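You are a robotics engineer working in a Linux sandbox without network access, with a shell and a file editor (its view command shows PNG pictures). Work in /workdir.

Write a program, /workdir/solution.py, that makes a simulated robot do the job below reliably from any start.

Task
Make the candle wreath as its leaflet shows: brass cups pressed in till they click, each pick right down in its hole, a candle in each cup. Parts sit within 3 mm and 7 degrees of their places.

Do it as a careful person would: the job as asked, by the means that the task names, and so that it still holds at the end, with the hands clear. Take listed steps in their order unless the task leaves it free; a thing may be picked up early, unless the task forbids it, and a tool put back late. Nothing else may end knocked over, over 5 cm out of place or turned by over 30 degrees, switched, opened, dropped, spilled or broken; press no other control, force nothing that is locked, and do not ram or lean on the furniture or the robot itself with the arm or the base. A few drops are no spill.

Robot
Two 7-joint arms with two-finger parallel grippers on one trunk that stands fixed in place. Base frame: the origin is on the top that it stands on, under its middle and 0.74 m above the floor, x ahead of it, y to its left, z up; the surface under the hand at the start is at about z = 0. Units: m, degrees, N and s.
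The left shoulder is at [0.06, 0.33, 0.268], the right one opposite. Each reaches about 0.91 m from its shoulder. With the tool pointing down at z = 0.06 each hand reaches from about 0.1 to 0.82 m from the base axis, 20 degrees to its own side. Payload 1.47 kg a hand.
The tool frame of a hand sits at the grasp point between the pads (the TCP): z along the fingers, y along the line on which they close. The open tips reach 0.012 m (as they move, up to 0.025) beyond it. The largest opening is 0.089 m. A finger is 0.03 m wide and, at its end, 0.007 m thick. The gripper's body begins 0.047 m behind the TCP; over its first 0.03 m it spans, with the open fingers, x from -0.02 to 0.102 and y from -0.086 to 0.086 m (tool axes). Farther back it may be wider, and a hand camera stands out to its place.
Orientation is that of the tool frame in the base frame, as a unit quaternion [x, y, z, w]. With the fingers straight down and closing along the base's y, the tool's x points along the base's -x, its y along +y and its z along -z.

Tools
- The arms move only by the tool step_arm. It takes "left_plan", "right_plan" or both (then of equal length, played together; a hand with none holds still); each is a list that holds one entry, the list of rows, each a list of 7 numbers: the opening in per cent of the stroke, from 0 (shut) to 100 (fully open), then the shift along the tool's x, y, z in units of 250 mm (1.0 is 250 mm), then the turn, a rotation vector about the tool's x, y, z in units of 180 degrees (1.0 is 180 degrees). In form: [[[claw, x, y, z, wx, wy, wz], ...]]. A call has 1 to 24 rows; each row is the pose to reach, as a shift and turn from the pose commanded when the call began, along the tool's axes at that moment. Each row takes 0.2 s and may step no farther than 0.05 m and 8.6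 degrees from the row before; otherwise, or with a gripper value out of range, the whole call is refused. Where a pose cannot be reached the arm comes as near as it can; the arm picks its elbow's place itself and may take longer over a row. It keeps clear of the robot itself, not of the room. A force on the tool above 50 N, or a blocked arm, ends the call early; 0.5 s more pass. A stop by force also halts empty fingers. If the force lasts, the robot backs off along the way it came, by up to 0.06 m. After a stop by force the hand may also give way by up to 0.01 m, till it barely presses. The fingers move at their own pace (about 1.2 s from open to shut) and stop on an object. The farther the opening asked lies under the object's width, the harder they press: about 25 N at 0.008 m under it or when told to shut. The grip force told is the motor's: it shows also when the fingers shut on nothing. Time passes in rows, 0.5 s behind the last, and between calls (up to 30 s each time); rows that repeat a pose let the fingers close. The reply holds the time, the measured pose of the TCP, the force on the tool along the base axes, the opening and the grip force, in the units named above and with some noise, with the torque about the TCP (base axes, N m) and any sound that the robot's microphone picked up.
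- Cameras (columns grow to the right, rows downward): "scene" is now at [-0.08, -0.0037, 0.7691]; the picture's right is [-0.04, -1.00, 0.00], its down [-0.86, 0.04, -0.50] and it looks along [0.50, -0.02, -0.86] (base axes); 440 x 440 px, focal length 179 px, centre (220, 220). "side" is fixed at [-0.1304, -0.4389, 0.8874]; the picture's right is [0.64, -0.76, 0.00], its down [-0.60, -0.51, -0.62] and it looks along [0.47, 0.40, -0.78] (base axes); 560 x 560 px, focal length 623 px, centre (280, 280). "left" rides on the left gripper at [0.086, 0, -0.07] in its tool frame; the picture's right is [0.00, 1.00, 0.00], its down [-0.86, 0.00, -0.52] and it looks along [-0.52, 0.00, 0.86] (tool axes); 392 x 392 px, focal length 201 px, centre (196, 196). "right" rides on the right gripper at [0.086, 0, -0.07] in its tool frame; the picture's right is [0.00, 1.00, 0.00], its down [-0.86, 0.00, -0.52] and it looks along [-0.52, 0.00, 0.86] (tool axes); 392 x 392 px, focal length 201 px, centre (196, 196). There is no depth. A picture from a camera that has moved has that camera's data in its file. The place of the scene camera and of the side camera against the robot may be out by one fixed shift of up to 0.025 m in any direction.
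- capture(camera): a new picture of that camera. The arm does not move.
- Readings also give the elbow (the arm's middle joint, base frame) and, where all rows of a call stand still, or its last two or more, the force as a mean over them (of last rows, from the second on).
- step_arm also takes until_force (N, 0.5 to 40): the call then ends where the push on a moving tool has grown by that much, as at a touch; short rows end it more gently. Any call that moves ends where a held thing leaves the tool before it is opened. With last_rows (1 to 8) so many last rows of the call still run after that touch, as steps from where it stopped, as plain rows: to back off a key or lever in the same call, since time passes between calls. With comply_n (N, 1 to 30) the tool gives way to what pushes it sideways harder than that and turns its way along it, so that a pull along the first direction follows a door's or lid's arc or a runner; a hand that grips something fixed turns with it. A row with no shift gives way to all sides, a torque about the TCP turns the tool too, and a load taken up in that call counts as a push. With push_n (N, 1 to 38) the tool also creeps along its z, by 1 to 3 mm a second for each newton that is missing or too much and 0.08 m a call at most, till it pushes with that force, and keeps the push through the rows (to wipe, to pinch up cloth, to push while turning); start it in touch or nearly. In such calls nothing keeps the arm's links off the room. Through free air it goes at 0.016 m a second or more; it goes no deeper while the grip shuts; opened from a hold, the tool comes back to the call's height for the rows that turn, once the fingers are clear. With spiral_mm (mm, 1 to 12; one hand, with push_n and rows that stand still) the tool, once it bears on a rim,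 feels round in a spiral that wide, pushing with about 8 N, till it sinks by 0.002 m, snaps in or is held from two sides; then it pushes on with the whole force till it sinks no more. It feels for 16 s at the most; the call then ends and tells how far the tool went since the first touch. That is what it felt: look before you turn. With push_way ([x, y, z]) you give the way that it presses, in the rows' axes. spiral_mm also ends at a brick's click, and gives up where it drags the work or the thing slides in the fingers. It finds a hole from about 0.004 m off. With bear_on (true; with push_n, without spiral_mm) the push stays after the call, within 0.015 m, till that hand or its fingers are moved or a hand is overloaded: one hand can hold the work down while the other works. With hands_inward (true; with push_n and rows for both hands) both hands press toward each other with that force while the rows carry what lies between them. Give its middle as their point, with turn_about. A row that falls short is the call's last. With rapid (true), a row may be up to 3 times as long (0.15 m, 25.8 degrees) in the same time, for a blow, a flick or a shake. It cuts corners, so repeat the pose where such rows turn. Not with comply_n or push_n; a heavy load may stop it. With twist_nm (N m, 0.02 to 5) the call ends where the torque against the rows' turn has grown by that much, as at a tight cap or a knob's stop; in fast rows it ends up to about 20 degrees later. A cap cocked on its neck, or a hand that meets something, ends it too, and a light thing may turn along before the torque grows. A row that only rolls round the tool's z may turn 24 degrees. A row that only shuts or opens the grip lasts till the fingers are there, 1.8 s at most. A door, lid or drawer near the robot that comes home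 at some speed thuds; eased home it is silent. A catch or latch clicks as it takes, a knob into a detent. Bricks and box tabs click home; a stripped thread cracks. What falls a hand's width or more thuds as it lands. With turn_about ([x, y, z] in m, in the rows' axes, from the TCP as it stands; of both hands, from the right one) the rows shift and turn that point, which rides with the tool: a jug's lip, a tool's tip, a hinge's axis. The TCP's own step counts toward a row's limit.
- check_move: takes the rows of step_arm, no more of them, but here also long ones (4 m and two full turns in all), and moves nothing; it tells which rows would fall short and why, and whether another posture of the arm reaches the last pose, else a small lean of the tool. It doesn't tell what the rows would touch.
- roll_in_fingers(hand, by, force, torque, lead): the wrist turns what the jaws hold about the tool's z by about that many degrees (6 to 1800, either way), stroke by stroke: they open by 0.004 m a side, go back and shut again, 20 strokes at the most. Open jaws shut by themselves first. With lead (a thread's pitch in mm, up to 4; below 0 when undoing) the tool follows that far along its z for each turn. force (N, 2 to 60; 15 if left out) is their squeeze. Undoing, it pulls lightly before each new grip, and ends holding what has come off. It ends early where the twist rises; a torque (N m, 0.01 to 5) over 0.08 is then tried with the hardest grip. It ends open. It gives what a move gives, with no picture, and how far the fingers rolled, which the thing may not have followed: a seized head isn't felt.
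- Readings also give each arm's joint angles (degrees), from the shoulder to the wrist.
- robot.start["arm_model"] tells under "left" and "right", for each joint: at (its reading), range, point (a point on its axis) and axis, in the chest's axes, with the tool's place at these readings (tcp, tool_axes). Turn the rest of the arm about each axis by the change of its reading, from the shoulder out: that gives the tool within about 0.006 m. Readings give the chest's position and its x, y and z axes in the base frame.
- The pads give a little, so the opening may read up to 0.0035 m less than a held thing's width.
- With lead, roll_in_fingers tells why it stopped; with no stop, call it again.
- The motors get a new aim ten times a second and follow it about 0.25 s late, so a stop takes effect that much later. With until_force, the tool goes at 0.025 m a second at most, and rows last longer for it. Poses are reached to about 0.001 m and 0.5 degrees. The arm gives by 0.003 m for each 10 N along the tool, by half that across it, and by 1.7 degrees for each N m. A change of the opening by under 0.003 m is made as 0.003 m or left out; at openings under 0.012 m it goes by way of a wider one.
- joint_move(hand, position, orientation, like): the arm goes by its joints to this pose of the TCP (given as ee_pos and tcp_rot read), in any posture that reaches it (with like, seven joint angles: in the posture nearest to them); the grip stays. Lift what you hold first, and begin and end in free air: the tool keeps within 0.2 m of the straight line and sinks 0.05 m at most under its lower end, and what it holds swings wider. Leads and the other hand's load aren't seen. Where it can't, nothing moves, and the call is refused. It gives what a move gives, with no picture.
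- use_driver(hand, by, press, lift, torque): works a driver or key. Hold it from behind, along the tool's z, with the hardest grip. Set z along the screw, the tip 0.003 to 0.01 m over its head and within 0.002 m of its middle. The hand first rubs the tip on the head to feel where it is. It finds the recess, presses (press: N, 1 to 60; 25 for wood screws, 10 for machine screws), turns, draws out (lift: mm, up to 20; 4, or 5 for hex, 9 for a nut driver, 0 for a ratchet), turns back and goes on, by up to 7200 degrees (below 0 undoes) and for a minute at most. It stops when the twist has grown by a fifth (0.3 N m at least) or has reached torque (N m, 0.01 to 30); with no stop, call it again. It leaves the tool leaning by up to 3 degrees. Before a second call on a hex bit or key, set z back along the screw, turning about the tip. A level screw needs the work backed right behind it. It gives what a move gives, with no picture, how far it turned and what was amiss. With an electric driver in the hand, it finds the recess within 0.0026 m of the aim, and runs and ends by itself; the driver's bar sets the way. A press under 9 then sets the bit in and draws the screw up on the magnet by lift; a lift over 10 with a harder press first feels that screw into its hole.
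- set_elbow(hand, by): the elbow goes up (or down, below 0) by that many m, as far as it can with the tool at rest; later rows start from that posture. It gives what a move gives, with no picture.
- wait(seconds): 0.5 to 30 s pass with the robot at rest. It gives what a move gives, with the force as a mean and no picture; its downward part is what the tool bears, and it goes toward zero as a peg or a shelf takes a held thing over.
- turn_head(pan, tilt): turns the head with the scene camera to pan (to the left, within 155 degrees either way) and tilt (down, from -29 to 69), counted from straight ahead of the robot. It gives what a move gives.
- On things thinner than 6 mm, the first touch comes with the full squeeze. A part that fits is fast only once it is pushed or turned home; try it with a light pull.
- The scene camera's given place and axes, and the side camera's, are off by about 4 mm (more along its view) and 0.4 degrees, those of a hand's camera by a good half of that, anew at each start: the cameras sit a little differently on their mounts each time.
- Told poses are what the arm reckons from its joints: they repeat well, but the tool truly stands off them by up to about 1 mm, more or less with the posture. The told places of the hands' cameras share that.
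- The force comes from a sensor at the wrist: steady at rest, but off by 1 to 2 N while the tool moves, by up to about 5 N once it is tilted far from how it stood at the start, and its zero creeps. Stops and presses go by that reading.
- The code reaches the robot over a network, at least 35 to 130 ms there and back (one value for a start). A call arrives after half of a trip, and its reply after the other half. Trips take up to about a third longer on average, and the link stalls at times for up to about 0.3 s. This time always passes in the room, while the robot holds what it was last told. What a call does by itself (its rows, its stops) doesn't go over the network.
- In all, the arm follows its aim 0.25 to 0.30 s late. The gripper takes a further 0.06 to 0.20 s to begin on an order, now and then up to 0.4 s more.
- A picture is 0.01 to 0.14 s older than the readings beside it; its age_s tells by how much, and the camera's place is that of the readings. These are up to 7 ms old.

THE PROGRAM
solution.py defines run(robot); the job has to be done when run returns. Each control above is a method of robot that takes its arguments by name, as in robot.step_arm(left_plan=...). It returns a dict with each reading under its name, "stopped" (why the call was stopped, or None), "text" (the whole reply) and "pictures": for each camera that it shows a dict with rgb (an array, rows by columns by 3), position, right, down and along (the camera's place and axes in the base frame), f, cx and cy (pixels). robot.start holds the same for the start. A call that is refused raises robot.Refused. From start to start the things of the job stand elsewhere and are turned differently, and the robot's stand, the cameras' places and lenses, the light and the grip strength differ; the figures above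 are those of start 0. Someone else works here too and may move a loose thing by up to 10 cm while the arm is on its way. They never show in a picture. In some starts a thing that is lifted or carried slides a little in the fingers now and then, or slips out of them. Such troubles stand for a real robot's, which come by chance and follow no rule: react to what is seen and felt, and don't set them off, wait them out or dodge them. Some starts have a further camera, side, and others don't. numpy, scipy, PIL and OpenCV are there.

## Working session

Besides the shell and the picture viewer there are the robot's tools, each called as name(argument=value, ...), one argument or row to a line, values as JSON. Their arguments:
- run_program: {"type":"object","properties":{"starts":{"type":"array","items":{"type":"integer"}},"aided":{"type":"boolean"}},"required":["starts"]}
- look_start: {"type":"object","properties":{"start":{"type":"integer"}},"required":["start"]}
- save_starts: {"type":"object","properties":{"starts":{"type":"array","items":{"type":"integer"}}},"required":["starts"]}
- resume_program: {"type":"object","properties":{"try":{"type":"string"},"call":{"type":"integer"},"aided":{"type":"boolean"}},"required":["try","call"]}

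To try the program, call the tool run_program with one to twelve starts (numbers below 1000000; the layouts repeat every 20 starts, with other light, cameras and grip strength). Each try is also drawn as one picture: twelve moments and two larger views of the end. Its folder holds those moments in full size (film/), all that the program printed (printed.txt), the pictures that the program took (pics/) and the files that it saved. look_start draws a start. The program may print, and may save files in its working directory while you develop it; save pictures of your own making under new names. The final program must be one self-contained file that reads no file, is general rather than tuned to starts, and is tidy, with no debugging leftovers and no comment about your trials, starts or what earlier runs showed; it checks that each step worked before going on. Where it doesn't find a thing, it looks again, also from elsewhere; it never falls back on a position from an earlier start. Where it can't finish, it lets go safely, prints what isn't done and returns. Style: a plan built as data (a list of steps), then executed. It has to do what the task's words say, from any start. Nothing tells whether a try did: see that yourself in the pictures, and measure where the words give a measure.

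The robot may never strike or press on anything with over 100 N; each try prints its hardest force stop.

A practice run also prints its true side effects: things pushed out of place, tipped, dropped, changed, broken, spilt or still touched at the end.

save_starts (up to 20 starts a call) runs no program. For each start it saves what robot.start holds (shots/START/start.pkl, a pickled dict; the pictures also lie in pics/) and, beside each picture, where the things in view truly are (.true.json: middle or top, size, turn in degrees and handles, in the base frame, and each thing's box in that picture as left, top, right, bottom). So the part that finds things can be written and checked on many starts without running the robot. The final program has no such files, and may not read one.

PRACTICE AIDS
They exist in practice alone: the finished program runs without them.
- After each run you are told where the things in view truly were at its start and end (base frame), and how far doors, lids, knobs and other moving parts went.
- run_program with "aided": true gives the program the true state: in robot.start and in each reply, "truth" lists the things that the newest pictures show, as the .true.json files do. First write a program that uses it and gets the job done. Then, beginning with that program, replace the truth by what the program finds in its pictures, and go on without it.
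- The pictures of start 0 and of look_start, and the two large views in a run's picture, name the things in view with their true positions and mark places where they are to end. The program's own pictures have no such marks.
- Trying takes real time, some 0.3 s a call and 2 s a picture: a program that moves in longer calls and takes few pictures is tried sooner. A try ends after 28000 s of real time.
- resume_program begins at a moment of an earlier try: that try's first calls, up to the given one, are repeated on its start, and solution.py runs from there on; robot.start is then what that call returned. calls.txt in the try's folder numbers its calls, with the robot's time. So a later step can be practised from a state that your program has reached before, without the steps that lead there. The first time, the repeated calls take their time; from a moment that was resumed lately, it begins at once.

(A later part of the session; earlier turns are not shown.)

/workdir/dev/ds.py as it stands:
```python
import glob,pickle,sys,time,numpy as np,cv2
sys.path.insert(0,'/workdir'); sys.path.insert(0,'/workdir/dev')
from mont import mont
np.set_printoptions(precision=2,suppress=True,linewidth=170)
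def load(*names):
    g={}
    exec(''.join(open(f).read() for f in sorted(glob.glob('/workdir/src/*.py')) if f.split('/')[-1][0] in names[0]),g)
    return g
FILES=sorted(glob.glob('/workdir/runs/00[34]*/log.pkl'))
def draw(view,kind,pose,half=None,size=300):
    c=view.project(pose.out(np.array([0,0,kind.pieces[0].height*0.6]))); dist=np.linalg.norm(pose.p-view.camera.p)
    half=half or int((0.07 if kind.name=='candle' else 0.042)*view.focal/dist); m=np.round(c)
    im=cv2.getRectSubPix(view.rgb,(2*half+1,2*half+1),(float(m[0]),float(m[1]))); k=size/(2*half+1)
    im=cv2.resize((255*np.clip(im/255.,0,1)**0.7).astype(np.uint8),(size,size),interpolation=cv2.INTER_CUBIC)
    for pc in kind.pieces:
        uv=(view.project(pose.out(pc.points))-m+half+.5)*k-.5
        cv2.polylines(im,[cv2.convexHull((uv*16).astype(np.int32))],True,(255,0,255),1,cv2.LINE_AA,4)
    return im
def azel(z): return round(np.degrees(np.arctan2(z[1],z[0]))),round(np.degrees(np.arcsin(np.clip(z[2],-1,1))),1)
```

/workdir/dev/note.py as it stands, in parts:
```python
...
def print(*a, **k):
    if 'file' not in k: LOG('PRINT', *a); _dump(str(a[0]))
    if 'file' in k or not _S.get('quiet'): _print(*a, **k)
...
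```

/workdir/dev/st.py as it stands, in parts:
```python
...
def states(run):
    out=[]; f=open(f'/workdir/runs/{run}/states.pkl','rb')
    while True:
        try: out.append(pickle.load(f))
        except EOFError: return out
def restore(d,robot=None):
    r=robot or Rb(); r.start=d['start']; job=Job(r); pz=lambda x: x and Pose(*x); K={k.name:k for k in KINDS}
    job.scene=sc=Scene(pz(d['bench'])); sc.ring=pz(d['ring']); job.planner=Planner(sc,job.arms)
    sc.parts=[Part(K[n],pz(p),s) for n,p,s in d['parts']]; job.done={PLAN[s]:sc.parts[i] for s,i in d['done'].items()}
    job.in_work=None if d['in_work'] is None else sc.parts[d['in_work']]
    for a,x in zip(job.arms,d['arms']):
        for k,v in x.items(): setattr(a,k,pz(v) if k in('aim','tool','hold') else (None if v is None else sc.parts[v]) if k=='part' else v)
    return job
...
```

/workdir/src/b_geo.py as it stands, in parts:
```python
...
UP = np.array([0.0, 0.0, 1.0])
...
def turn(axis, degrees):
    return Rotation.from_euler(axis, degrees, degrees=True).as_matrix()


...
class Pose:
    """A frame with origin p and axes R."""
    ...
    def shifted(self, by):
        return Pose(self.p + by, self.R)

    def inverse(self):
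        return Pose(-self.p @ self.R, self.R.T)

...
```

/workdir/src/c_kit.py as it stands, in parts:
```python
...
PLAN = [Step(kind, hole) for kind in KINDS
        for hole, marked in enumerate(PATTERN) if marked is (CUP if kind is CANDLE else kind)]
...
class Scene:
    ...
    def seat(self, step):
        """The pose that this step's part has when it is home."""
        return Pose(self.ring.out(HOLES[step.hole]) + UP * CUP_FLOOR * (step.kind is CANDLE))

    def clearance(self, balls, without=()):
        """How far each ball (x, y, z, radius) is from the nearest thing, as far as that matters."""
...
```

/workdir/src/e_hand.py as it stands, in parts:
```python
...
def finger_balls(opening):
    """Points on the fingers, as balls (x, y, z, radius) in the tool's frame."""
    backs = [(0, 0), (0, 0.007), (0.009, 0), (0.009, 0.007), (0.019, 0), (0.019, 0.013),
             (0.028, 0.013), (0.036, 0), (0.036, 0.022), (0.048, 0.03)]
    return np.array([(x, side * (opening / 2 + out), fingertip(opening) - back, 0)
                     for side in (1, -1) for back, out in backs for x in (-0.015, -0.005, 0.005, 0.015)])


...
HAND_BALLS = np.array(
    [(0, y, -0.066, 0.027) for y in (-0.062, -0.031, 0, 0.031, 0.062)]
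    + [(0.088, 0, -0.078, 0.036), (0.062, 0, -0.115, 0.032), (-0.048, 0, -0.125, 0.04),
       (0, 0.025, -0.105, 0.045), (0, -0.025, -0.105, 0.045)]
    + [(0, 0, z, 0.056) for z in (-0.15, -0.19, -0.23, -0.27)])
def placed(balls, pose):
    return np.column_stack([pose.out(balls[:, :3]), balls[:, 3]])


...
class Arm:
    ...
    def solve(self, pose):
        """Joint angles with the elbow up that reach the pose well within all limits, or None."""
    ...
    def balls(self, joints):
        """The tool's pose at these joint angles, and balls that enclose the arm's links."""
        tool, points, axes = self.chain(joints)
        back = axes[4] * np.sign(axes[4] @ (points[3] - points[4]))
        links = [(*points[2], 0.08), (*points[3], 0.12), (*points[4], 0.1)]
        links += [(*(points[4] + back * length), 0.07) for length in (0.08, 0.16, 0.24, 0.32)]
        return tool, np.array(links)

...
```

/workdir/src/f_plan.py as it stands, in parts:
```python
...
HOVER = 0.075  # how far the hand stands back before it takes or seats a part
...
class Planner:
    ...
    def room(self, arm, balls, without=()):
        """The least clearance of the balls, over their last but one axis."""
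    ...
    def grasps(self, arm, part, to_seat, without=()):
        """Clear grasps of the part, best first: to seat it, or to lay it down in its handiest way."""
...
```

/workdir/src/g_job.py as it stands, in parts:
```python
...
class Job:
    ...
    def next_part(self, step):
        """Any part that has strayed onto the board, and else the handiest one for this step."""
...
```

```bash
cd /workdir; cat dev/ex10.py dev/st.py; cat dev/t41.py; sed -n 1,80p runs/015_start30/log.txt | cut -c1-200
```

```text
# harness: let parts fall at random places of their way; force shallow grasps; spoil the hold
_S['keep']=True; _S['drops']={}; _S['quiet']=True
_travel=Job.travel
def _rng(self): return _S.setdefault('rng',np.random.default_rng(int(self.robot.start['left_ee_pos'][0]*1e4+self.robot.start['right_ee_pos'][1]*1e6)%2**31+SEED))
def _drop(self,arm,goal):
    rng=_rng(self); part=arm.part; key=_S.get('step')
    if part and key not in _S['drops'] and norm((goal.p-arm.tool.p)[:2])>0.06:
        _S['drops'][key]=rng.random()<PDROP[part.kind.name.split()[0]]
        if _S['drops'][key]:
            route=self.planner.route(arm,goal); qs=[arm.joints]+[q for _,q in route]
            n=int(np.argmax([norm(b-a) for a,b in zip(qs,qs[1:])]))
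            for pose,q in route[:n]: arm.jump(pose,q)
            f=np.clip(rng.uniform(-0.1,1.05),0,1); q=qs[n]+f*(qs[n+1]-qs[n]); arm.jump(arm.chain(q)[0],q)
            LOG('DROP',part.kind.name,'f %.2f'%f,_mm(self.scene.bench.into(part.centre)))
            arm.part=None; part.state='fallen'; arm.set_jaws(arm.width+0.008); arm.set_jaws(0)
            raise Setback('dropped on purpose')
    _travel(self,arm,goal)
Job.travel=_drop
_g2l=Planner.grasp_to_lay
def _shallow(self,arm,part):
    rng=_rng(_S['job']); k=part.kind; old=k.grips
    if rng.random()<PSHALLOW:
        k.grips=[Grip(g.height,g.width,g.depths[-1-int(rng.random()<0.3):][:1]) for g in old[:1]]
        g=next(self.grasps(arm,part,False),None); k.grips=old
        if g and self.laying(arm,part,g.tool.inverse()@part.pose,g.width): LOG('SHALLOW'); return g
    return _g2l(self,arm,part)
Planner.grasp_to_lay=_shallow
_line_up=Job.line_up
def _spoil(self,arm,step):
    rng=_rng(self); tool=_line_up(self,arm,step)
    if rng.random()<PSPOIL:
        d=turn('z',rng.uniform(0,360))@(rng.uniform(0.003,0.007),0,0); LOG('SPOIL',_mm(d)); tool=tool.shifted(d)
    return tool
Job.line_up=_spoil

_attempt=Job.attempt
def _push(self,step):
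    rng=_rng(self); when=_S.setdefault('when',[int(rng.integers(0,5)),int(rng.integers(5,16))])
    if PLAN.index(step) in when and not self.in_work and not any(p.state in('loose','unsure') and abs(self.scene.bench.into(p.centre)[1])<0.19 for p in self.scene.parts):
        when.remove(PLAN.index(step)); ring=self.scene.ring; off=self.scene.bench.into(ring.p)
        way=rng.choice([180,135,225,90,270]) if norm(off)<0.012 else np.degrees(np.arctan2(-off[1],-off[0]))
        far=rng.uniform(0.018,0.035) if norm(off)<0.012 else norm(off)
        arm=self.arm_for(self.scene.bench.out((0,0.1,0))); W=turn('z',way); side=rng.uniform(-0.035,0.035); edge=np.sqrt(0.085**2-(abs(side)+0.007)**2)-0.015
        for flip in (0,180):
            P=Pose(ring.p+W@(edge-0.012,side,0.022+fingertip(0)),turn('z',way+flip)@DOWN)
            if arm.solve(P) is not None and arm.solve(P.shifted(UP*0.1)) is not None and arm.solve(P.shifted(W@(0.05,0,0))) is not None:
                arm.set_jaws(0); self.travel(arm,P.shifted(UP*0.1)); arm.line(P,force=8); arm.line(P.shifted(W@(0.012+far,0,0)),0.003,force=15)
                arm.line(arm.aim.shifted(W@(-0.012,0,0))); arm.line(arm.aim.shifted(UP*0.1)); arm.set_jaws(0.05); LOG('PUSH way %.0f far %.0f'%(way,far*1e3)); break
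    _attempt(self,step)
Job.attempt=_push
SEED=2; PSHALLOW=0.0; PSPOIL=0.05; PDROP=dict(brass=0.2,boxwood=0.15,eucalyptus=0.15,sunflower=0.4,pompom=0.3,candle=0.25); TRIES=8
from ds import *
globals().update(G:=load('abcdefg'))
class Rb: Refused=KeyError
def states(run):
    out=[]; f=open(f'/workdir/runs/{run}/states.pkl','rb')
    while True:
        try: out.append(pickle.load(f))
        except EOFError: return out
def restore(d,robot=None):
    r=robot or Rb(); r.start=d['start']; job=Job(r); pz=lambda x: x and Pose(*x); K={k.name:k for k in KINDS}
    job.scene=sc=Scene(pz(d['bench'])); sc.ring=pz(d['ring']); job.planner=Planner(sc,job.arms)
    sc.parts=[Part(K[n],pz(p),s) for n,p,s in d['parts']]; job.done={PLAN[s]:sc.parts[i] for s,i in d['done'].items()}
    job.in_work=None if d['in_work'] is None else sc.parts[d['in_work']]
    for a,x in zip(job.arms,d['arms']):
        for k,v in x.items(): setattr(a,k,pz(v) if k in('aim','tool','hold') else (None if v is None else sc.parts[v]) if k=='part' else v)
    return job
def desc(g,part): return g and 'skew %.0f lean %.0f roll %.0f w %.0f play %.0f'%(angle_between(-g.tool.z,part.pose.z),angle_between(-g.tool.z,UP),np.degrees(np.arcsin(g.tool.R[2,1])),g.width*1e3,(g.opening-g.width)*500)
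from st import *
import time
for run in ('013_start27','013_start34','013_start37'):
    S=[d for d in states(run) if 'no way to take' in d['tag']]
    d=S[0]; job=restore(d); part=job.in_work; B=job.scene.bench
    print(run,part.kind.name,part.state,(B.into(part.centre)*1e3).round(1),(B.R.T@part.pose.z).round(2),'bench',B.p.round(3))
    for p in job.scene.parts:
        if p is not part and norm(p.centre-part.centre)<0.1: print('    near',p.kind.name,p.state,(B.into(p.centre)*1e3).round(0))
    for arm in job.arms:
        t=time.time(); g=next(job.planner.grasps(arm,part,False),None); print(arm.name,desc(g,part),time.time()-t)
        g=next(job.planner.grasps(arm,part,False,job.scene.parts),None); print(arm.name,'no parts',desc(g,part))
[43 72] examine brass cup (-26.7 -417.6 10.6) az-92 el40.7 0.79 0.94 
[43 72] == step 0 brass cup 2
[48 86]    ! step_arm 15 heard None stopped stopped in row 10 (left hand): the force on the tool changed by as much as was asked; the commanded pose now l
[51 91] PUSH way 135 far 27
[54 94] pick racked (35.9 350.0 28.0) moved (0.9 -0.0 0.0) 0.96 0.96 
[57 100] grip left opening 0.0289 skew 0 lean 0 depth 9.8 F [0.3, 0.3, 0.0]
[60 105] hand moved (-0.2 -0.1 0.8) tilt 0.2 0.98 0.84 op 0.0289 
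[60 105] seat (-0.3 1.4) yaw 0.12
[62 114] touch at (-0.0 0.1 0.8) F [-0.9, 0.4, 0.9] True
[63 116]    ! step_arm 18 heard snap stopped stopped in row 10 (left hand): the force on the tool changed by as much as was asked; the commanded pose now l
[63 116] press at (0.1 0.2 -1.9) F [-1.6, 1.2, 1.1] True
[65 120] == step 1 brass cup 6
[68 123] pick racked (-34.5 350.2 28.0) moved (0.5 0.2 0.0) 0.97 0.97 
[71 128] grip left opening 0.0289 skew 6 lean 6 depth 9.8 F [0.0, -0.6, 0.4]
[73 133] DROP brass cup f 0.64 (-28.8 178.3 133.3)
[75 135] PRINT Setback: dropped on purpose.
[75 135] == step 1 brass cup 6
[86 150] examine brass cup (-20.9 167.5 29.5) az-87 el-17.5 0.90 0.98 
[86 150] PRINT Setback: there is no way to take the brass cup.
[86 150] == step 1 brass cup 6
[93 165] examine brass cup (-20.6 167.6 29.3) az-87 el-16.9 0.92 0.97 
[93 165] PRINT Setback: there is no way to take the brass cup.
[93 165] == step 1 brass cup 6
[100 180] examine brass cup (-20.6 167.6 29.2) az-87 el-16.5 0.91 0.98 
[100 180] PRINT Setback: there is no way to take the brass cup.
[100 180] == step 1 brass cup 6
[105 191] examine brass cup (-20.7 167.5 29.8) az-87 el-16.8 0.90 0.98 
[109 199] pick racked (33.8 -349.0 28.0) moved (-1.3 1.0 0.0) 0.97 0.95 
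[112 205] grip right opening 0.0291 skew 0 lean 0 depth 10.2 F [0.4, 0.4, 0.0]
[115 210] hand moved (-0.4 0.1 0.6) tilt 0.0 0.95 0.71 op 0.0289 
[115 210] seat (-1.1 0.8) yaw 0.19
[117 218] touch at (-0.1 0.4 0.6) F [0.2, 0.2, 0.3] True
[118 220]    ! step_arm 18 heard snap stopped stopped in row 10 (right hand): the force on the tool changed by as much as was asked; the commanded pose now 
[118 220] press at (-0.1 -0.1 -0.8) F [-0.9, -0.6, 0.0] True
[120 224] == step 2 brass cup 10
[125 232] pick loose (-26.6 -417.6 10.5) moved (0.1 0.1 -0.1) 0.84 0.93 
[128 237] grip right opening 0.0289 skew 30 lean 19 depth 9.6 F [-0.2, 0.3, 1.1]
[133 245] hand moved (0.3 -0.1 0.8) tilt 0.7 0.97 0.74 op 0.0289 
[133 245] seat (-0.6 -0.5) yaw 0.18
[135 252] touch at (0.1 -0.8 2.6) F [1.3, -1.8, -1.0] True
[136 254]    ! step_arm 18 heard None stopped stopped in row 9 (right hand): the force on the tool changed by as much as was asked; the commanded pose now l
[136 254] press at (0.4 -0.9 1.7) F [0.0, -2.2, 2.8] True
[137 257]    ! step_arm 30 heard snap stopped stopped in row 12 (right hand): the force on the tool changed by as much as was asked; the commanded pose now 
[137 257] press at (0.1 -1.7 -0.4) F [0.5, -3.6, 1.9] True
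[139 261] == step 3 brass cup 14
[140 263] PRINT Setback: there is no way to take the brass cup.
[140 263] == step 3 brass cup 14
[147 275] examine brass cup (-20.5 167.4 28.7) az-88 el-14.8 0.89 0.97 
[147 275] PRINT Setback: there is no way to take the brass cup.
[147 275] == step 3 brass cup 14
[154 290] examine brass cup (-20.2 167.6 29.4) az-87 el-16.9 0.91 0.98 
[154 290] PRINT Setback: there is no way to take the brass cup.
[154 290] == step 3 brass cup 14
[159 300] examine brass cup (-20.4 167.7 29.2) az-87 el-16.6 0.91 0.98 
[159 300] PRINT Setback: there is no way to take the brass cup.
[159 300] == step 3 brass cup 14
[166 314] examine brass cup (-20.5 167.6 29.2) az-86 el-16.8 0.91 0.98 
[166 314] PRINT Setback: there is no way to take the brass cup.
[166 314] == step 3 brass cup 14
[171 324] examine brass cup (-20.3 167.7 29.0) az-87 el-16.3 0.90 0.98 
[171 324] PRINT Setback: there is no way to take the brass cup.
[171 324] == step 3 brass cup 14
[178 338] examine brass cup (-20.4 167.6 29.0) az-86 el-17.5 0.91 0.98 
[182 348] pick loose (-20.4 166.7 28.7) moved (0.0 -0.8 -0.3) 0.92 0.63 
[185 353] grip left opening 0.0343 skew 72 lean 38 depth -1.5 F [0.1, -0.1, 0.4]
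[185 353] PRINT Setback: the fingers didn't close on the brass cup.
[185 353] == step 3 brass cup 14
[195 369] examine brass cup (-20.5 167.6 29.1) az-87 el-16.5 0.91 0.98 
[195 369] PRINT Setback: there is no way to take the brass cup.
[195 369] == step 4 boxwood pick 3
[202 384] examine brass cup (-20.4 167.6 28.8) az-86 el-16.7 0.91 0.98 
[205 388] pick racked (-104.1 209.0 28.0) moved (0.9 -1.0 0.0) 0.94 0.96  TRUE-est (0.3 1.4 0.2) tilt 0
[208 395] grip left opening 0.0369 skew 18 lean 18 depth 8.9 F [-0.2, 0.5, 0.1]
[210 399] DROP boxwood pick f 0.29 (-62.5 181.3 157.9)
[211 400]    ! step_arm None heard thud stopped None
[212 401] PRINT Setback: dropped on purpose.
[212 401] == step 4 boxwood pick 3
[223 418] examine boxwood pick (-66.8 178.1 32.4) az-81 el-7.5 0.94 0.98  TRUE-est (-0.6 2.7 0.8) tilt 99
[223 418] stem 0.00 0.01
[227 430] pick unsure (-67.2 177.8 32.4) moved (-0.3 -0.3 -0.0) 0.95 0.96  TRUE-est (-0.3 3.0 0.8) tilt 99
```

```bash
cd /workdir; export OMP_NUM_THREADS=1; cat > dev/t46.py <<'E'
from st import *
import time
for run in ('015_start23','015_start25'):
    S=[d for d in states(run) if d['step'] in (18,PLAN[18])]
    print(len(S),[d['tag'] for d in S])
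    d=S[-1]; job=restore(d); B=job.scene.bench; print('bench',B.p.round(3),'ring',job.scene.ring.p.round(3))
    part=job.next_part(PLAN[18]); arm=job.arms[1]; seat=job.scene.seat(PLAN[18]); print('seat',seat.p.round(3))
    g=next(job.planner.grasps(arm,part,True)); hold=g.tool.inverse()@part.pose
    for roll in range(0,360,30):
        pose=seat@Pose((0,0,0),turn('z',roll))@hold.inverse()
        hand=np.vstack([HAND_BALLS,finger_balls(g.width),finger_balls(g.width+0.009)])
        r=job.planner.room(arm,placed(hand,pose)[None],[part])
        js=[arm.solve(pose.shifted(UP*h)) for h in (0,HOVER)]
        print(roll,r.round(3),[None if j is None else np.degrees(j).round(0) for j in js])
        if all(j is not None for j in js):
            for j in js:
                tool,links=arm.balls(j); print('     ',job.scene.clearance(links).round(3), job.planner.room(arm,links[:,None]).round(3))
    print(np.degrees(arm.limits).round(0))
E
python dev/t46.py
```

```text
9 ['attempt', 'Setback: dropped on purpose.', 'attempt', 'attempt', 'attempt', 'attempt', 'attempt', 'attempt', 'attempt']
bench [ 0.33 -0.06  0.  ] ring [ 0.33 -0.06  0.  ]
seat [ 0.25 -0.14  0.04]
0 [0.02] [array([ 45., -32.,   0., 165.,  -0.,  47., -84.]), array([ 45., -40.,   0., 157.,  -0.,  63., -84.])]
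      [ 0.11  0.09 -0.    0.03  0.08  0.13  0.18] [ 0.11  0.09 -0.    0.03  0.08  0.13  0.18]
      [0.1  0.08 0.04 0.08 0.11 0.15 0.18] [0.1  0.08 0.04 0.08 0.11 0.15 0.18]
30 [0.02] [array([  45.,  -32.,    0.,  165.,   -0.,   47., -114.]), array([  45.,  -40.,    0.,  157.,   -0.,   63., -114.])]
      [ 0.11  0.09 -0.    0.03  0.08  0.13  0.18] [ 0.11  0.09 -0.    0.03  0.08  0.13  0.18]
      [0.1  0.08 0.04 0.08 0.11 0.15 0.18] [0.1  0.08 0.04 0.08 0.11 0.15 0.18]
60 [0.02] [array([  45.,  -32.,    0.,  165.,   -0.,   47., -144.]), array([  45.,  -40.,    0.,  157.,   -0.,   63., -144.])]
      [ 0.11  0.09 -0.    0.03  0.08  0.13  0.18] [ 0.11  0.09 -0.    0.03  0.08  0.13  0.18]
      [0.1  0.08 0.04 0.08 0.11 0.15 0.18] [0.1  0.08 0.04 0.08 0.11 0.15 0.18]
90 [0.02] [None, None]
120 [0.02] [array([ 45., -32.,   0., 165.,  -0.,  47., 156.]), array([ 45., -40.,   0., 157.,  -0.,  63., 156.])]
      [ 0.11  0.09 -0.    0.03  0.08  0.13  0.18] [ 0.11  0.09 -0.    0.03  0.08  0.13  0.18]
      [0.1  0.08 0.04 0.08 0.11 0.15 0.18] [0.1  0.08 0.04 0.08 0.11 0.15 0.18]
150 [0.02] [array([ 45., -32.,   0., 165.,  -0.,  47., 126.]), array([ 45., -40.,   0., 157.,  -0.,  63., 126.])]
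      [ 0.11  0.09 -0.    0.03  0.08  0.13  0.18] [ 0.11  0.09 -0.    0.03  0.08  0.13  0.18]
      [0.1  0.08 0.04 0.08 0.11 0.15 0.18] [0.1  0.08 0.04 0.08 0.11 0.15 0.18]
180 [0.02] [array([ 44., -32.,   0., 165.,  -0.,  47.,  96.]), array([ 44., -40.,   0., 157.,  -0.,  63.,  96.])]
      [ 0.11  0.09 -0.    0.03  0.08  0.13  0.18] [ 0.11  0.09 -0.    0.03  0.08  0.13  0.18]
      [0.1  0.08 0.04 0.08 0.11 0.15 0.18] [0.1  0.08 0.04 0.08 0.11 0.15 0.18]
210 [0.02] [array([ 44., -32.,   0., 165.,  -0.,  47.,  66.]), array([ 44., -40.,   0., 157.,  -0.,  63.,  66.])]
      [ 0.11  0.09 -0.    0.03  0.08  0.13  0.18] [ 0.11  0.09 -0.    0.03  0.08  0.13  0.18]
      [0.1  0.08 0.04 0.08 0.11 0.15 0.18] [0.1  0.08 0.04 0.08 0.11 0.15 0.18]
240 [0.02] [array([ 44., -32.,   0., 165.,  -0.,  47.,  36.]), array([ 45., -40.,   0., 157.,  -0.,  63.,  36.])]
      [ 0.11  0.09 -0.    0.03  0.08  0.13  0.18] [ 0.11  0.09 -0.    0.03  0.08  0.13  0.18]
      [0.1  0.08 0.04 0.08 0.11 0.15 0.18] [0.1  0.08 0.04 0.08 0.11 0.15 0.18]
270 [0.02] [array([ 45., -32.,   0., 165.,  -0.,  47.,   6.]), array([ 45., -40.,   0., 157.,  -0.,  63.,   6.])]
      [ 0.11  0.09 -0.    0.03  0.08  0.13  0.18] [ 0.11  0.09 -0.    0.03  0.08  0.13  0.18]
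      [0.1  0.08 0.04 0.08 0.11 0.15 0.18] [0.1  0.08 0.04 0.08 0.11 0.15 0.18]
300 [0.02] [array([ 45., -32.,   0., 165.,  -0.,  47., -24.]), array([ 45., -40.,   0., 157.,  -0.,  63., -24.])]
      [ 0.11  0.09 -0.    0.03  0.08  0.13  0.18] [ 0.11  0.09 -0.    0.03  0.08  0.13  0.18]
      [0.1  0.08 0.04 0.08 0.11 0.15 0.18] [0.1  0.08 0.04 0.08 0.11 0.15 0.18]
330 [0.02] [array([ 45., -32.,   0., 165.,  -0.,  47., -54.]), array([ 45., -40.,   0., 157.,  -0.,  63., -54.])]
      [ 0.11  0.09 -0.    0.03  0.08  0.13  0.18] [ 0.11  0.09 -0.    0.03  0.08  0.13  0.18]
      [0.1  0.08 0.04 0.08 0.11 0.15 0.18] [0.1  0.08 0.04 0.08 0.11 0.15 0.18]
[[-175.  175.]
 [-116.  118.]
 [-175.  175.]
 [  -3.  181.]
 [-175.  175.]
 [ -95.  178.]
 [-175.  175.]]
9 ['attempt', 'Setback: dropped on purpose.', 'attempt', 'attempt', 'attempt', 'attempt', 'attempt', 'attempt', 'attempt']
bench [ 0.33 -0.12  0.  ] ring [ 0.33 -0.12  0.  ]
seat [ 0.25 -0.19  0.04]
0 [0.02] [None, None]
30 [0.02] [array([ 35., -41.,   0., 170.,  -0.,  51., 159.]), array([ 35., -49.,   0., 161.,  -0.,  68., 159.])]
      [ 0.11  0.08 -0.03  0.02  0.07  0.12  0.17] [ 0.11  0.08 -0.03  0.02  0.07  0.12  0.17]
      [0.1  0.07 0.03 0.07 0.1  0.13 0.17] [0.1  0.07 0.03 0.07 0.1  0.13 0.17]
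60 [0.02] [array([ 35., -41.,   0., 170.,  -0.,  51., 129.]), array([ 35., -49.,   0., 161.,  -0.,  68., 129.])]
      [ 0.11  0.08 -0.03  0.02  0.07  0.12  0.17] [ 0.11  0.08 -0.03  0.02  0.07  0.12  0.17]
      [0.1  0.07 0.03 0.07 0.1  0.13 0.17] [0.1  0.07 0.03 0.07 0.1  0.13 0.17]
90 [0.02] [array([ 35., -41.,   0., 170.,  -0.,  51.,  99.]), array([ 35., -49.,   0., 161.,  -0.,  68.,  99.])]
      [ 0.11  0.08 -0.03  0.02  0.07  0.12  0.17] [ 0.11  0.08 -0.03  0.02  0.07  0.12  0.17]
      [0.1  0.07 0.03 0.07 0.1  0.13 0.17] [0.1  0.07 0.03 0.07 0.1  0.13 0.17]
120 [0.02] [array([ 35., -41.,   0., 170.,  -0.,  51.,  69.]), array([ 35., -49.,   0., 161.,  -0.,  68.,  69.])]
      [ 0.11  0.08 -0.03  0.02  0.07  0.12  0.17] [ 0.11  0.08 -0.03  0.02  0.07  0.12  0.17]
      [0.1  0.07 0.03 0.07 0.1  0.13 0.17] [0.1  0.07 0.03 0.07 0.1  0.13 0.17]
150 [0.02] [array([ 35., -41.,   0., 170.,  -0.,  51.,  39.]), array([ 35., -49.,   0., 161.,  -0.,  68.,  39.])]
      [ 0.11  0.08 -0.03  0.02  0.07  0.12  0.17] [ 0.11  0.08 -0.03  0.02  0.07  0.12  0.17]
      [0.1  0.07 0.03 0.07 0.1  0.13 0.17] [0.1  0.07 0.03 0.07 0.1  0.13 0.17]
180 [0.02] [array([ 35., -41.,   0., 170.,  -0.,  51.,   9.]), array([ 35., -49.,   0., 161.,  -0.,  68.,   9.])]
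      [ 0.11  0.08 -0.03  0.02  0.07  0.12  0.17] [ 0.11  0.08 -0.03  0.02  0.07  0.12  0.17]
      [0.1  0.07 0.03 0.07 0.1  0.13 0.17] [0.1  0.07 0.03 0.07 0.1  0.13 0.17]
210 [0.02] [array([ 35., -41.,   0., 170.,  -0.,  51., -21.]), array([ 35., -49.,   0., 161.,  -0.,  68., -21.])]
      [ 0.11  0.08 -0.03  0.02  0.07  0.12  0.17] [ 0.11  0.08 -0.03  0.02  0.07  0.12  0.17]
      [0.1  0.07 0.03 0.07 0.1  0.13 0.17] [0.1  0.07 0.03 0.07 0.1  0.13 0.17]
240 [0.02] [array([ 35., -41.,   0., 170.,  -0.,  51., -51.]), array([ 35., -49.,   0., 161.,  -0.,  68., -51.])]
      [ 0.11  0.08 -0.03  0.02  0.07  0.12  0.17] [ 0.11  0.08 -0.03  0.02  0.07  0.12  0.17]
      [0.1  0.07 0.03 0.07 0.1  0.13 0.17] [0.1  0.07 0.03 0.07 0.1  0.13 0.17]
270 [0.02] [array([ 35., -41.,   0., 170.,  -0.,  51., -81.]), array([ 35., -49.,   0., 161.,  -0.,  68., -81.])]
      [ 0.11  0.08 -0.03  0.02  0.07  0.12  0.17] [ 0.11  0.08 -0.03  0.02  0.07  0.12  0.17]
      [0.1  0.07 0.03 0.07 0.1  0.13 0.17] [0.1  0.07 0.03 0.07 0.1  0.13 0.17]
300 [0.02] [array([  35.,  -41.,    0.,  170.,   -0.,   51., -111.]), array([  35.,  -49.,    0.,  161.,   -0.,   68., -111.])]
      [ 0.11  0.08 -0.03  0.02  0.07  0.12  0.17] [ 0.11  0.08 -0.03  0.02  0.07  0.12  0.17]
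      [0.1  0.07 0.03 0.07 0.1  0.13 0.17] [0.1  0.07 0.03 0.07 0.1  0.13 0.17]
330 [0.02] [array([  35.,  -41.,    0.,  170.,   -0.,   51., -141.]), array([  35.,  -49.,    0.,  161.,   -0.,   68., -141.])]
      [ 0.11  0.08 -0.03  0.02  0.07  0.12  0.17] [ 0.11  0.08 -0.03  0.02  0.07  0.12  0.17]
      [0.1  0.07 0.03 0.07 0.1  0.13 0.17] [0.1  0.07 0.03 0.07 0.1  0.13 0.17]
[[-175.  175.]
 [-116.  118.]
 [-175.  175.]
 [  -3.  181.]
 [-175.  175.]
 [ -95.  178.]
 [-175.  175.]]
```

```bash
cd /workdir; grep -n "links" src_v3/e_hand.py; grep -n "side wall" src_v3/c_kit.py; cat dev/t45.py; cat src/d_vis.py
```

```text
97:        """The tool's pose at these joint angles, and balls that enclose the arm's links."""
100:        links = [(*points[2], 0.08), (*points[3], 0.12), (*points[4], 0.085)]
101:        links += [(*(points[4] + back * length), 0.07) for length in (0.08, 0.16, 0.24, 0.32)]
102:        return tool, np.array(links)
98:            Box(bench, (-1, -1, -1), (1, -0.635, 2)),  # side wall
from st import *
import glob,re
d=states('012_start35')[3]; job=restore(d); arm=job.arms[1]; sc=job.scene
R=Rotation.from_quat([0.3465, 0.822, -0.0567, -0.4483]).as_matrix(); P=Pose((0.3912,-0.455,0.0378),R)
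for back in (0,0.05,0.065,0.075):
    q=arm.solve(P.shifted(-P.z*back)); tool,links=arm.balls(q); B=np.vstack([links,placed(HAND_BALLS,tool)])
    D=sc.boxes[5].distance(B[:,:3])-B[:,3]; print(back,np.degrees(q).round(),'links',(D[:7]*1e3).round(),'hand',(D[7:]*1e3).round().min())
# how near have postures come without trouble
rows=[]
for f in glob.glob('/workdir/runs/01[234]*/moves.txt'):
    run=f.split('/')[-2]
    try: d=states(run)[-1]
    except Exception: continue
    job=restore(d); arm=job.arms[1]; L=open(f).read().split('\n')
    for a,b in zip(L,L[1:]):
        m=re.search(r'got \(.*?\) \[(.*?)\]',b)
        if m and 'jump right' in a:
            q=np.radians([float(x) for x in m.group(1).split()]); tool,links=arm.balls(q); B=np.vstack([links,placed(HAND_BALLS,tool)])
            D=job.scene.boxes[5].distance(B[:,:3])-B[:,3]
            rows.append((D[:7].min(),D[:7].argmin(),D[7:].min(),run,b[:70]))
for r in sorted(rows)[:14]: print('%.3f %d hand %.3f'%r[:3],*r[3:])
# ---------------------------------------------------------------------------------- seeing

# Shades of each colour, with the ring's top as white: the mean and the spread of
# (log red/green, log blue/green, log green).
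SHADES = {
    "table": [((-0.14, 0.17, -0.35), (0.035, 0.05, 0.35))],
    "wood": [((0.12, -0.21, -0.25), (0.035, 0.06, 0.25)), ((0.16, -0.27, -0.8), (0.045, 0.08, 0.3))],
    "white": [((0.0, 0.0, 0.0), (0.03, 0.04, 0.25))],
    "shade": [((0.08, -0.1, -0.75), (0.035, 0.05, 0.3))],
    "dark": [((0.15, -0.24, -1.7), (0.08, 0.13, 0.35))],
    "gold": [((0.41, -0.9, -0.35), (0.07, 0.2, 0.2)), ((0.3, -1.15, -0.7), (0.09, 0.25, 0.4)),
             ((0.45, -1.7, -1.3), (0.12, 0.35, 0.45)), ((0.55, -1.0, -2.1), (0.15, 0.3, 0.4)),
             ((0.15, -0.75, -0.1), (0.08, 0.15, 0.25)), ((0.02, -0.4, 0.25), (0.04, 0.15, 0.15))],
    "green": [((-0.52, -0.72, -0.45), (0.12, 0.16, 0.25)), ((-0.42, -0.8, -1.1), (0.17, 0.22, 0.5))],
    "teal": [((-0.3, 0.04, -0.12), (0.05, 0.04, 0.2)), ((-0.31, 0.0, -0.7), (0.06, 0.05, 0.35)),
             ((-0.25, -0.04, -1.4), (0.08, 0.07, 0.35))],
    "grey": [((-0.01, 0.07, -0.9), (0.035, 0.045, 0.4)), ((0.02, 0.04, -1.6), (0.05, 0.06, 0.45))],
    "red": [((0.93, -0.13, -1.4), (0.15, 0.13, 0.4)), ((0.55, -0.05, -0.9), (0.13, 0.1, 0.3))]}
COLOURS = list(SHADES)

Match = namedtuple("Match", "score seen")


class View:
    """A picture and its camera. `error` corrects the told camera pose; `hand` hides some of it."""

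    def __init__(self, picture, error=np.zeros(6), white=200.0, hand=()):
        axes = np.stack([picture[name] for name in ("right", "down", "along")], 1)
        self.told = Pose(picture["position"], Rotation.from_matrix(axes).as_matrix())
        self.focal, self.middle = picture["f"], np.array([picture["cx"], picture["cy"]]) - 0.5
        self.rgb = cv2.GaussianBlur(picture["rgb"].astype(np.float32), (0, 0), 0.6)
        self.size = np.array(self.rgb.shape[1::-1])
        self.white, self.hand = white, hand
        self.correct(error)

    def correct(self, error):
        self.camera = self.told @ Pose(error[:3], twist(error[3:]))

    def project(self, points):
        local = self.camera.into(points)
        return local[..., :2] / np.maximum(local[..., 2:], 0.01) * self.focal + self.middle

    def rays(self, pixels):
        flat = (pixels - self.middle) / self.focal
        local = np.concatenate([flat, np.ones_like(flat[..., :1])], -1)
        return local / norm(local)[..., None] @ self.camera.R.T

    def sample(self, points):
        """The colours at a grid of points."""
        return cv2.remap(self.rgb, self.project(points).astype(np.float32), None, cv2.INTER_LINEAR,
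                         borderMode=cv2.BORDER_REPLICATE)

    def misfit(self, pixels):
        """For each colour, how badly these pixels fit it."""
        level = np.log(self.rgb[pixels[..., 1], pixels[..., 0]] / self.white + 0.03)
        red, green, blue = np.moveaxis(level, -1, 0)
        tone = np.stack([red - green, blue - green, green], -1)
        gaps = [np.min([norm((tone - mean) / spread) for mean, spread in shades], 0)
                for shades in SHADES.values()]
        return np.minimum(3 * np.log1p(np.square(gaps) / 4), 8)


class Patch:
    """A window of a view that tells, pixel by pixel, what speaks for a colour (up to 1) or against
    it (down to -1), beyond what the scene already explains. It surrounds a part, if one is given."""

    def __init__(self, view, scene, part=None, margin=0.008):
        self.view, low, high, self.stride = view, np.zeros(2), view.size, 2
        if part:
            outline = view.project(part.points)
            border = margin * view.focal / norm(part.centre - view.camera.p) + 4
            low = np.clip(outline.min(0) - border, 0, view.size - 2)
            high = np.clip(outline.max(0) + border, low + 2, view.size)
            self.stride = 1 + int(np.sqrt(np.prod(high - low)) / 110)
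        spans = [np.arange(int(a), int(b), self.stride) for a, b in zip(low, high)]
        self.pixels = np.stack(np.meshgrid(*spans), -1)
        eye, rays = view.camera.p, view.rays(self.pixels)
        others = [other for other in scene.parts if other is not part]
        colour, depth = scene.cast(eye, rays, others, not part or part.kind.name != "mark")
        for box in view.hand:
            colour[np.isfinite(box.entry(eye, rays))] = -1
        if part:
            front = part.entry(eye, rays, 0.003)
            colour[np.isfinite(front) & (front > depth + 0.002)] = -1
        self.known, self.misfit = colour >= 0, view.misfit(self.pixels)
        self.expected = np.array([cv2.dilate(np.uint8(colour == n), np.ones((3, 3))) > 0
                                  for n in range(len(COLOURS))])
        self.cache = {}

    def odds(self, colour):
        if colour not in self.cache:
            n = COLOURS.index(colour)
            others = self.misfit + np.where(self.expected, 0, 2.5)
            others[n][~self.expected[n]] = np.inf
            self.cache[colour] = np.clip((others.min(0) - self.misfit[n]) / 2.5, -1, 1) * self.known
        return self.cache[colour]

    def cover(self, kind, pose, blur=1.5, grow=0.0):
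        """For each of the kind's colours, how far it covers each pixel in this pose."""
        free, result = 1.0, {}
        toward = pose.z @ (self.view.camera.p - pose.p)
        for piece in sorted(kind.pieces, key=lambda piece: -piece.height * toward):
            points = self.view.project(pose.out(piece.points))
            hull = points[cv2.convexHull(points.astype(np.float32), returnPoints=False)[:, 0]]
            sides = np.roll(hull, -1, 0) - hull
            normals = sides[:, ::-1] * (1, -1) / (norm(sides)[:, None] + 1e-9)
            across = normals[:, :1] * self.pixels[0, :, 0] - (normals * hull).sum(1)[:, None]
            outside = (across[:, None] + (normals[:, 1:] * self.pixels[:, 0, 1])[..., None]).max(0)
            share = np.clip(0.5 - (outside - grow) / (blur * self.stride), 0, 1)
            result[piece.colour] = result.get(piece.colour, 0) + free * share
            free = free * (1 - share)
        return result

    def gain(self, kind, pose):
        """How much of the window the part would explain in this pose."""
        return sum((share * self.odds(colour)).sum() for colour, share in self.cover(kind, pose).items())


def match(kind, pose, patches, colour=None):
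    """How well the part's (main) colour fills its outline and no more, and how much of it shows."""
    colour, hit, wrong, seen = colour or kind.colour, 0.0, 1e-9, 0.0
    for patch in patches:
        odds, cover = patch.odds(colour), patch.cover(kind, pose)
        rim = sum(patch.cover(kind, pose, grow=5).values()) - sum(cover.values())
        weight = 1 / max(cover[colour].sum(), 100)
        hit += weight * (cover[colour] * np.maximum(odds, 0)).sum()
        wrong += weight * (cover[colour] * np.maximum(-odds, 0) + rim * np.maximum(odds, 0)).sum()
        seen = max(seen, weight * (cover[colour] * np.abs(odds)).sum())
    return Match(hit / (hit + wrong), seen)


def fit(kind, pose, patches, shifts, tilts=(0, 0, 0), axes=np.eye(3), blurs=(4, 1.5)):
    """The pose that suits the patches best, within these spreads (m, degrees) along the axes."""
    spread = np.concatenate([shifts, np.radians(tilts), [0.5]])
    free, pivot = spread > 0, pose.out(UP * kind.pieces[0].height)

    def posed(x):
        change = np.zeros(7)
        change[free] = x * spread[free]
        rotation = twist(axes @ change[3:6])
        return Pose(pivot + axes @ change[:3] + rotation @ (pose.p - pivot), rotation @ pose.R), change[6]

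    def residuals(x, blur):
        trial, grow = posed(x)
        return np.concatenate([x] + [
            (0.4 * patch.stride * np.sqrt(np.abs(odds)) * (share - (odds > 0))).ravel()
            for patch in patches for colour, share in patch.cover(kind, trial, blur, grow).items()
            for odds in [patch.odds(colour)]])

    x = np.zeros(free.sum())
    for blur in blurs:
        for _ in range(12):
            now = residuals(x, blur)
            slopes = np.array([(residuals(x + 1e-3 * way, blur) - now) / 1e-3 for way in np.eye(len(x))])
            step = -np.linalg.solve(slopes @ slopes.T, slopes @ now)
            best = min((1, 2.5), key=lambda gain: np.sum(residuals(x + gain * step, blur) ** 2))
            x = x + best * step
            if np.sum((step @ slopes) ** 2) < 0.05 * blur:
                break
    return posed(x)[0]


def ball_at(centre, colour):
    return Part(Kind("ball", [Piece(colour, BALL)]), Pose(centre - UP * BALL_HEIGHT))


def locate(colour, point, views, scene):
    """The middle of a thing of this colour that lies near the point."""
    patches = [Patch(view, scene, ball_at(point, colour), 0.055) for view in views]
    span = np.arange(-0.036, 0.037, 0.004)
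    shifts = np.array(list(itertools.product(span, span, span))).reshape(len(span), -1, 3)
    votes = -5 * norm(shifts)
    for patch in patches:
        size = 0.01 * patch.view.focal / norm(point - patch.view.camera.p) / patch.stride
        odds = cv2.GaussianBlur(np.maximum(patch.odds(colour), 0), (0, 0), size)
        pixels = (patch.view.project(point + shifts) - patch.pixels[0, 0]) / patch.stride
        votes += np.sqrt(cv2.remap(odds, pixels.astype(np.float32), None, cv2.INTER_LINEAR))
    ball = ball_at(point + shifts.reshape(-1, 3)[votes.argmax()], colour)
    return fit(ball.kind, ball.pose, patches, (0.01,) * 3, blurs=(3,)).out(UP * BALL_HEIGHT)


def find_stem(kind, centre, views, scene):
    """The axes of a ball pick. Its stem shows as a bright ridge, and as wood where none is expected."""
    ways = np.array([aimed(137.5 * n, np.degrees(np.arcsin(1 - n / 400))) for n in np.arange(0.5, 800)])
    heights = np.concatenate([np.linspace(-0.013, -0.003, 5), np.linspace(0.001, 0.009, 5)])
    radii = np.where(heights < 0, 0.0035, 0.008)[:, None]
    spine = centre + ways[:, None, :, 2] * (heights - BALL_HEIGHT)[:, None]
    gaps = scene.clearance(np.dstack([spine, np.broadcast_to(radii, (*spine.shape[:2], 1))]))
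    scores = np.where(gaps.min(1) > -0.005, 0.0, -np.inf)
    parts = [*scene.parts, ball_at(centre, kind.colour)]
    for view in views:
        eye = view.camera.p
        side = np.cross(ways[:, None, :, 2], (centre - eye) / norm(centre - eye))
        level = [np.log(view.sample(spine + side / norm(side)[..., None] * offset)[..., 0] + 15)
                 for offset in (radii - 0.0018, radii + 0.002, 0.0018 - radii, -0.002 - radii)]
        ridge = np.tanh(np.minimum(level[0] - level[1], level[2] - level[3]) / 0.15) * norm(side)
        colour, depth = scene.cast(eye, (spine - eye) / norm(spine - eye)[..., None], parts)
        misfit = view.misfit(np.clip(view.project(spine).round().astype(int), 0, view.size - 1))
        wood = (np.take_along_axis(misfit, colour[None], 0)[0] - misfit[COLOURS.index("wood")]) * (colour >= 0)
        scores += ((ridge + np.clip(wood / 2.5, -1, 1)) * (depth > norm(spine - eye) - 0.003)).mean(1)
    return ways[scores.argmax()]


def fit_loose(kind, point, views, scene):
    """The pose of a part that lies near this point in any way, its match and how much it explains."""
    height, centre = kind.pieces[0].height, locate(kind.colour, point, views, scene)
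    if kind in BALL_PICKS:
        ways = [find_stem(kind, centre, views, scene)]
    else:
        ways = [aimed(azimuth, elevation) for elevation in (*kind.rests, *kind.perches)
                for azimuth in range(0, 360, 20 if abs(elevation) < 90 else 360)]
    poses = [Pose(centre - height * R[:, 2], R) for R in ways]
    patches = [Patch(view, scene, ball_at(centre, kind.colour), 0.045 if kind is CANDLE else 0.025)
               for view in views]

    def gain(pose):
        return sum(patch.gain(kind, pose) * patch.stride ** 2 for patch in patches)

    distinct = []
    for pose in sorted(poses, key=gain, reverse=True):
        if len(distinct) < 5 and all(angle_between(pose.z, other.z) > 50 for other in distinct):
            distinct.append(pose)
    if len(distinct) > 1:
        distinct = [fit(kind, pose, patches, (0.01,) * 3, (25,) * 3, blurs=(3,)) for pose in distinct]
    pose = max(distinct, key=gain)
    close = [Patch(view, scene, Part(kind, pose)) for view in views]
    pose = fit(kind, pose, close, (0.005,) * 3, (10,) * 3, blurs=(1.5,))
    return pose, match(kind, pose, close), gain(pose)


def blobs(patch, colour, scene):
    """Where patches of this colour lie that the scene doesn't explain, the largest first."""
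    mask = cv2.morphologyEx(np.uint8(patch.odds(colour) > 0.4), cv2.MORPH_OPEN, np.ones((2, 2)))
    mask = cv2.morphologyEx(mask, cv2.MORPH_CLOSE, np.ones((3, 3)))
    count, labels = cv2.connectedComponents(mask)
    eye, found = patch.view.camera.p, []
    for n in range(1, count):
        ray = patch.view.rays(patch.pixels[labels == n].mean(0))
        depth = scene.cast(eye, ray[None], [])[1][0] + 0.016 / min(ray[2], -0.1)
        area = (labels == n).sum() * (patch.stride * depth / patch.view.focal) ** 2
        if 0.00025 < area < 0.008 and depth < 0.55:
            found.append((area, eye + ray * depth))
    return [point for _, point in sorted(found, key=lambda blob: -blob[0])]


def ring_template(yaw, pitch):
    """The ring as seen from above, in log colours."""
    span = np.arange(-0.15, 0.15 + pitch / 2, pitch)
    grid = np.stack(np.broadcast_arrays(span[:, None], span, RING_TOP), -1) @ turn("z", yaw)
    radius = norm(grid[..., :2])
    names = np.where((radius > RING_INNER) & (radius < RING_OUTER), "white", "wood")
    for centre, mark in zip(HOLES, MARKS):
        for disc in mark.pieces:
            names[norm(grid - centre) < disc.profile[0, 1]] = disc.colour
    image = np.zeros(grid.shape, np.float32)
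    for name, (((red, blue, green), _), *_) in SHADES.items():
        image[names == name] = (green + red, green, green + blue)
    return cv2.GaussianBlur(image, (0, 0), 0.8)


def find_ring(view, near, reach, yaws, pitch=0.003):
    """How well the ring matches in the view at best, and its pose there."""
    span = np.arange(-reach - 0.15, reach + 0.15, pitch)
    grid = np.stack(np.broadcast_arrays(near[0] + span[:, None], near[1] + span, RING_TOP), -1)
    image, best = np.log(view.sample(grid) + 10), (-1, None)
    for yaw in yaws:
        template = ring_template(yaw, pitch)
        scores = cv2.matchTemplate(image, template, cv2.TM_CCOEFF_NORMED)
        row, column = np.array(np.unravel_index(scores.argmax(), scores.shape)) + len(template) // 2
        if scores.max() > best[0]:
            best = scores.max(), Pose(grid[row, column] * (1, 1, 0), turn("z", yaw))
    return best


def find_holes(view, scene, seated, spread=0.004):
    """The holes that show by their marks, or by the parts seated in them, and where they are."""
    found = {}
    for hole, mark in enumerate(MARKS):
        part = seated.get(hole) or Part(mark, Pose(scene.ring.out(HOLES[hole])))
        patches = [Patch(view, scene, part, margin=spread)]
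        pose = fit(part.kind, part.pose, patches, (spread, spread, 0), blurs=(2.5, 1.2))
        quality = match(part.kind, pose, patches)
        if quality.score > 0.6 and quality.seen > 0.4:
            found[hole] = pose.p
    return list(found), np.reshape(list(found.values()), (-1, 3))


def refit_ring(view, scene, seated, hole):
    """The ring's pose as the view shows it, truest at this hole; None if too little of it shows."""
    holes, points = find_holes(view, scene, seated)
    if len(holes) < 3:
        return None
    spreads = 0.0003 + 0.008 * norm(HOLES[holes] - HOLES[hole])[:, None]

    def moved(x):
        return scene.ring @ Pose((x[0], x[1], 0), twist(UP * x[2]))

    def residuals(x):
        return np.append((moved(x).out(HOLES[holes]) - points)[:, :2] / spreads, x[2] / 0.03)

    return moved(least_squares(residuals, np.zeros(3), loss="soft_l1", x_scale=0.01).x)


def calibrate(views, ring):
    """From views of the ring: the camera's mounting error, its white, and the ring's pose."""
    rings = [find_ring(view, ring.p, 0.045, ring.yaw + np.arange(-4, 5, 2), 0.0015)[1] for view in views]
    blank = HOLES[:, None] * np.array([(1.17, 1.17, 1), (0.83, 0.83, 1)])
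    white = np.median([view.sample(pose.out(blank)) for view, pose in zip(views, rings)], (0, 1, 2))
    sightings = []
    for view, pose in zip(views, rings):
        view.white = white
        holes, points = find_holes(view, Scene(pose), {}, 0.005)
        sightings.append((HOLES[holes], view.project(points)))

    def residuals(x):
        pose, errors = Pose((x[0], x[1], 0), twist(UP * x[2])), [x[3:6] / 0.005, x[6:] / 0.008]
        for view, (holes, pixels) in zip(views, sightings):
            view.correct(x[3:])
            errors.append((view.project(pose.out(holes)) - pixels).ravel())
        return np.concatenate(errors)

    start = [*rings[0].p[:2], np.radians(ring.yaw), 0, 0, 0, 0, 0, 0]
    x = least_squares(residuals, start, loss="soft_l1", f_scale=0.3, x_scale=0.01).x
    errors = np.abs(residuals(x)[6:])
    if len(errors) < 40 or np.median(errors) > 0.5:
        return None
    return x[3:], white, Pose((x[0], x[1], 0), twist(UP * x[2]))
```

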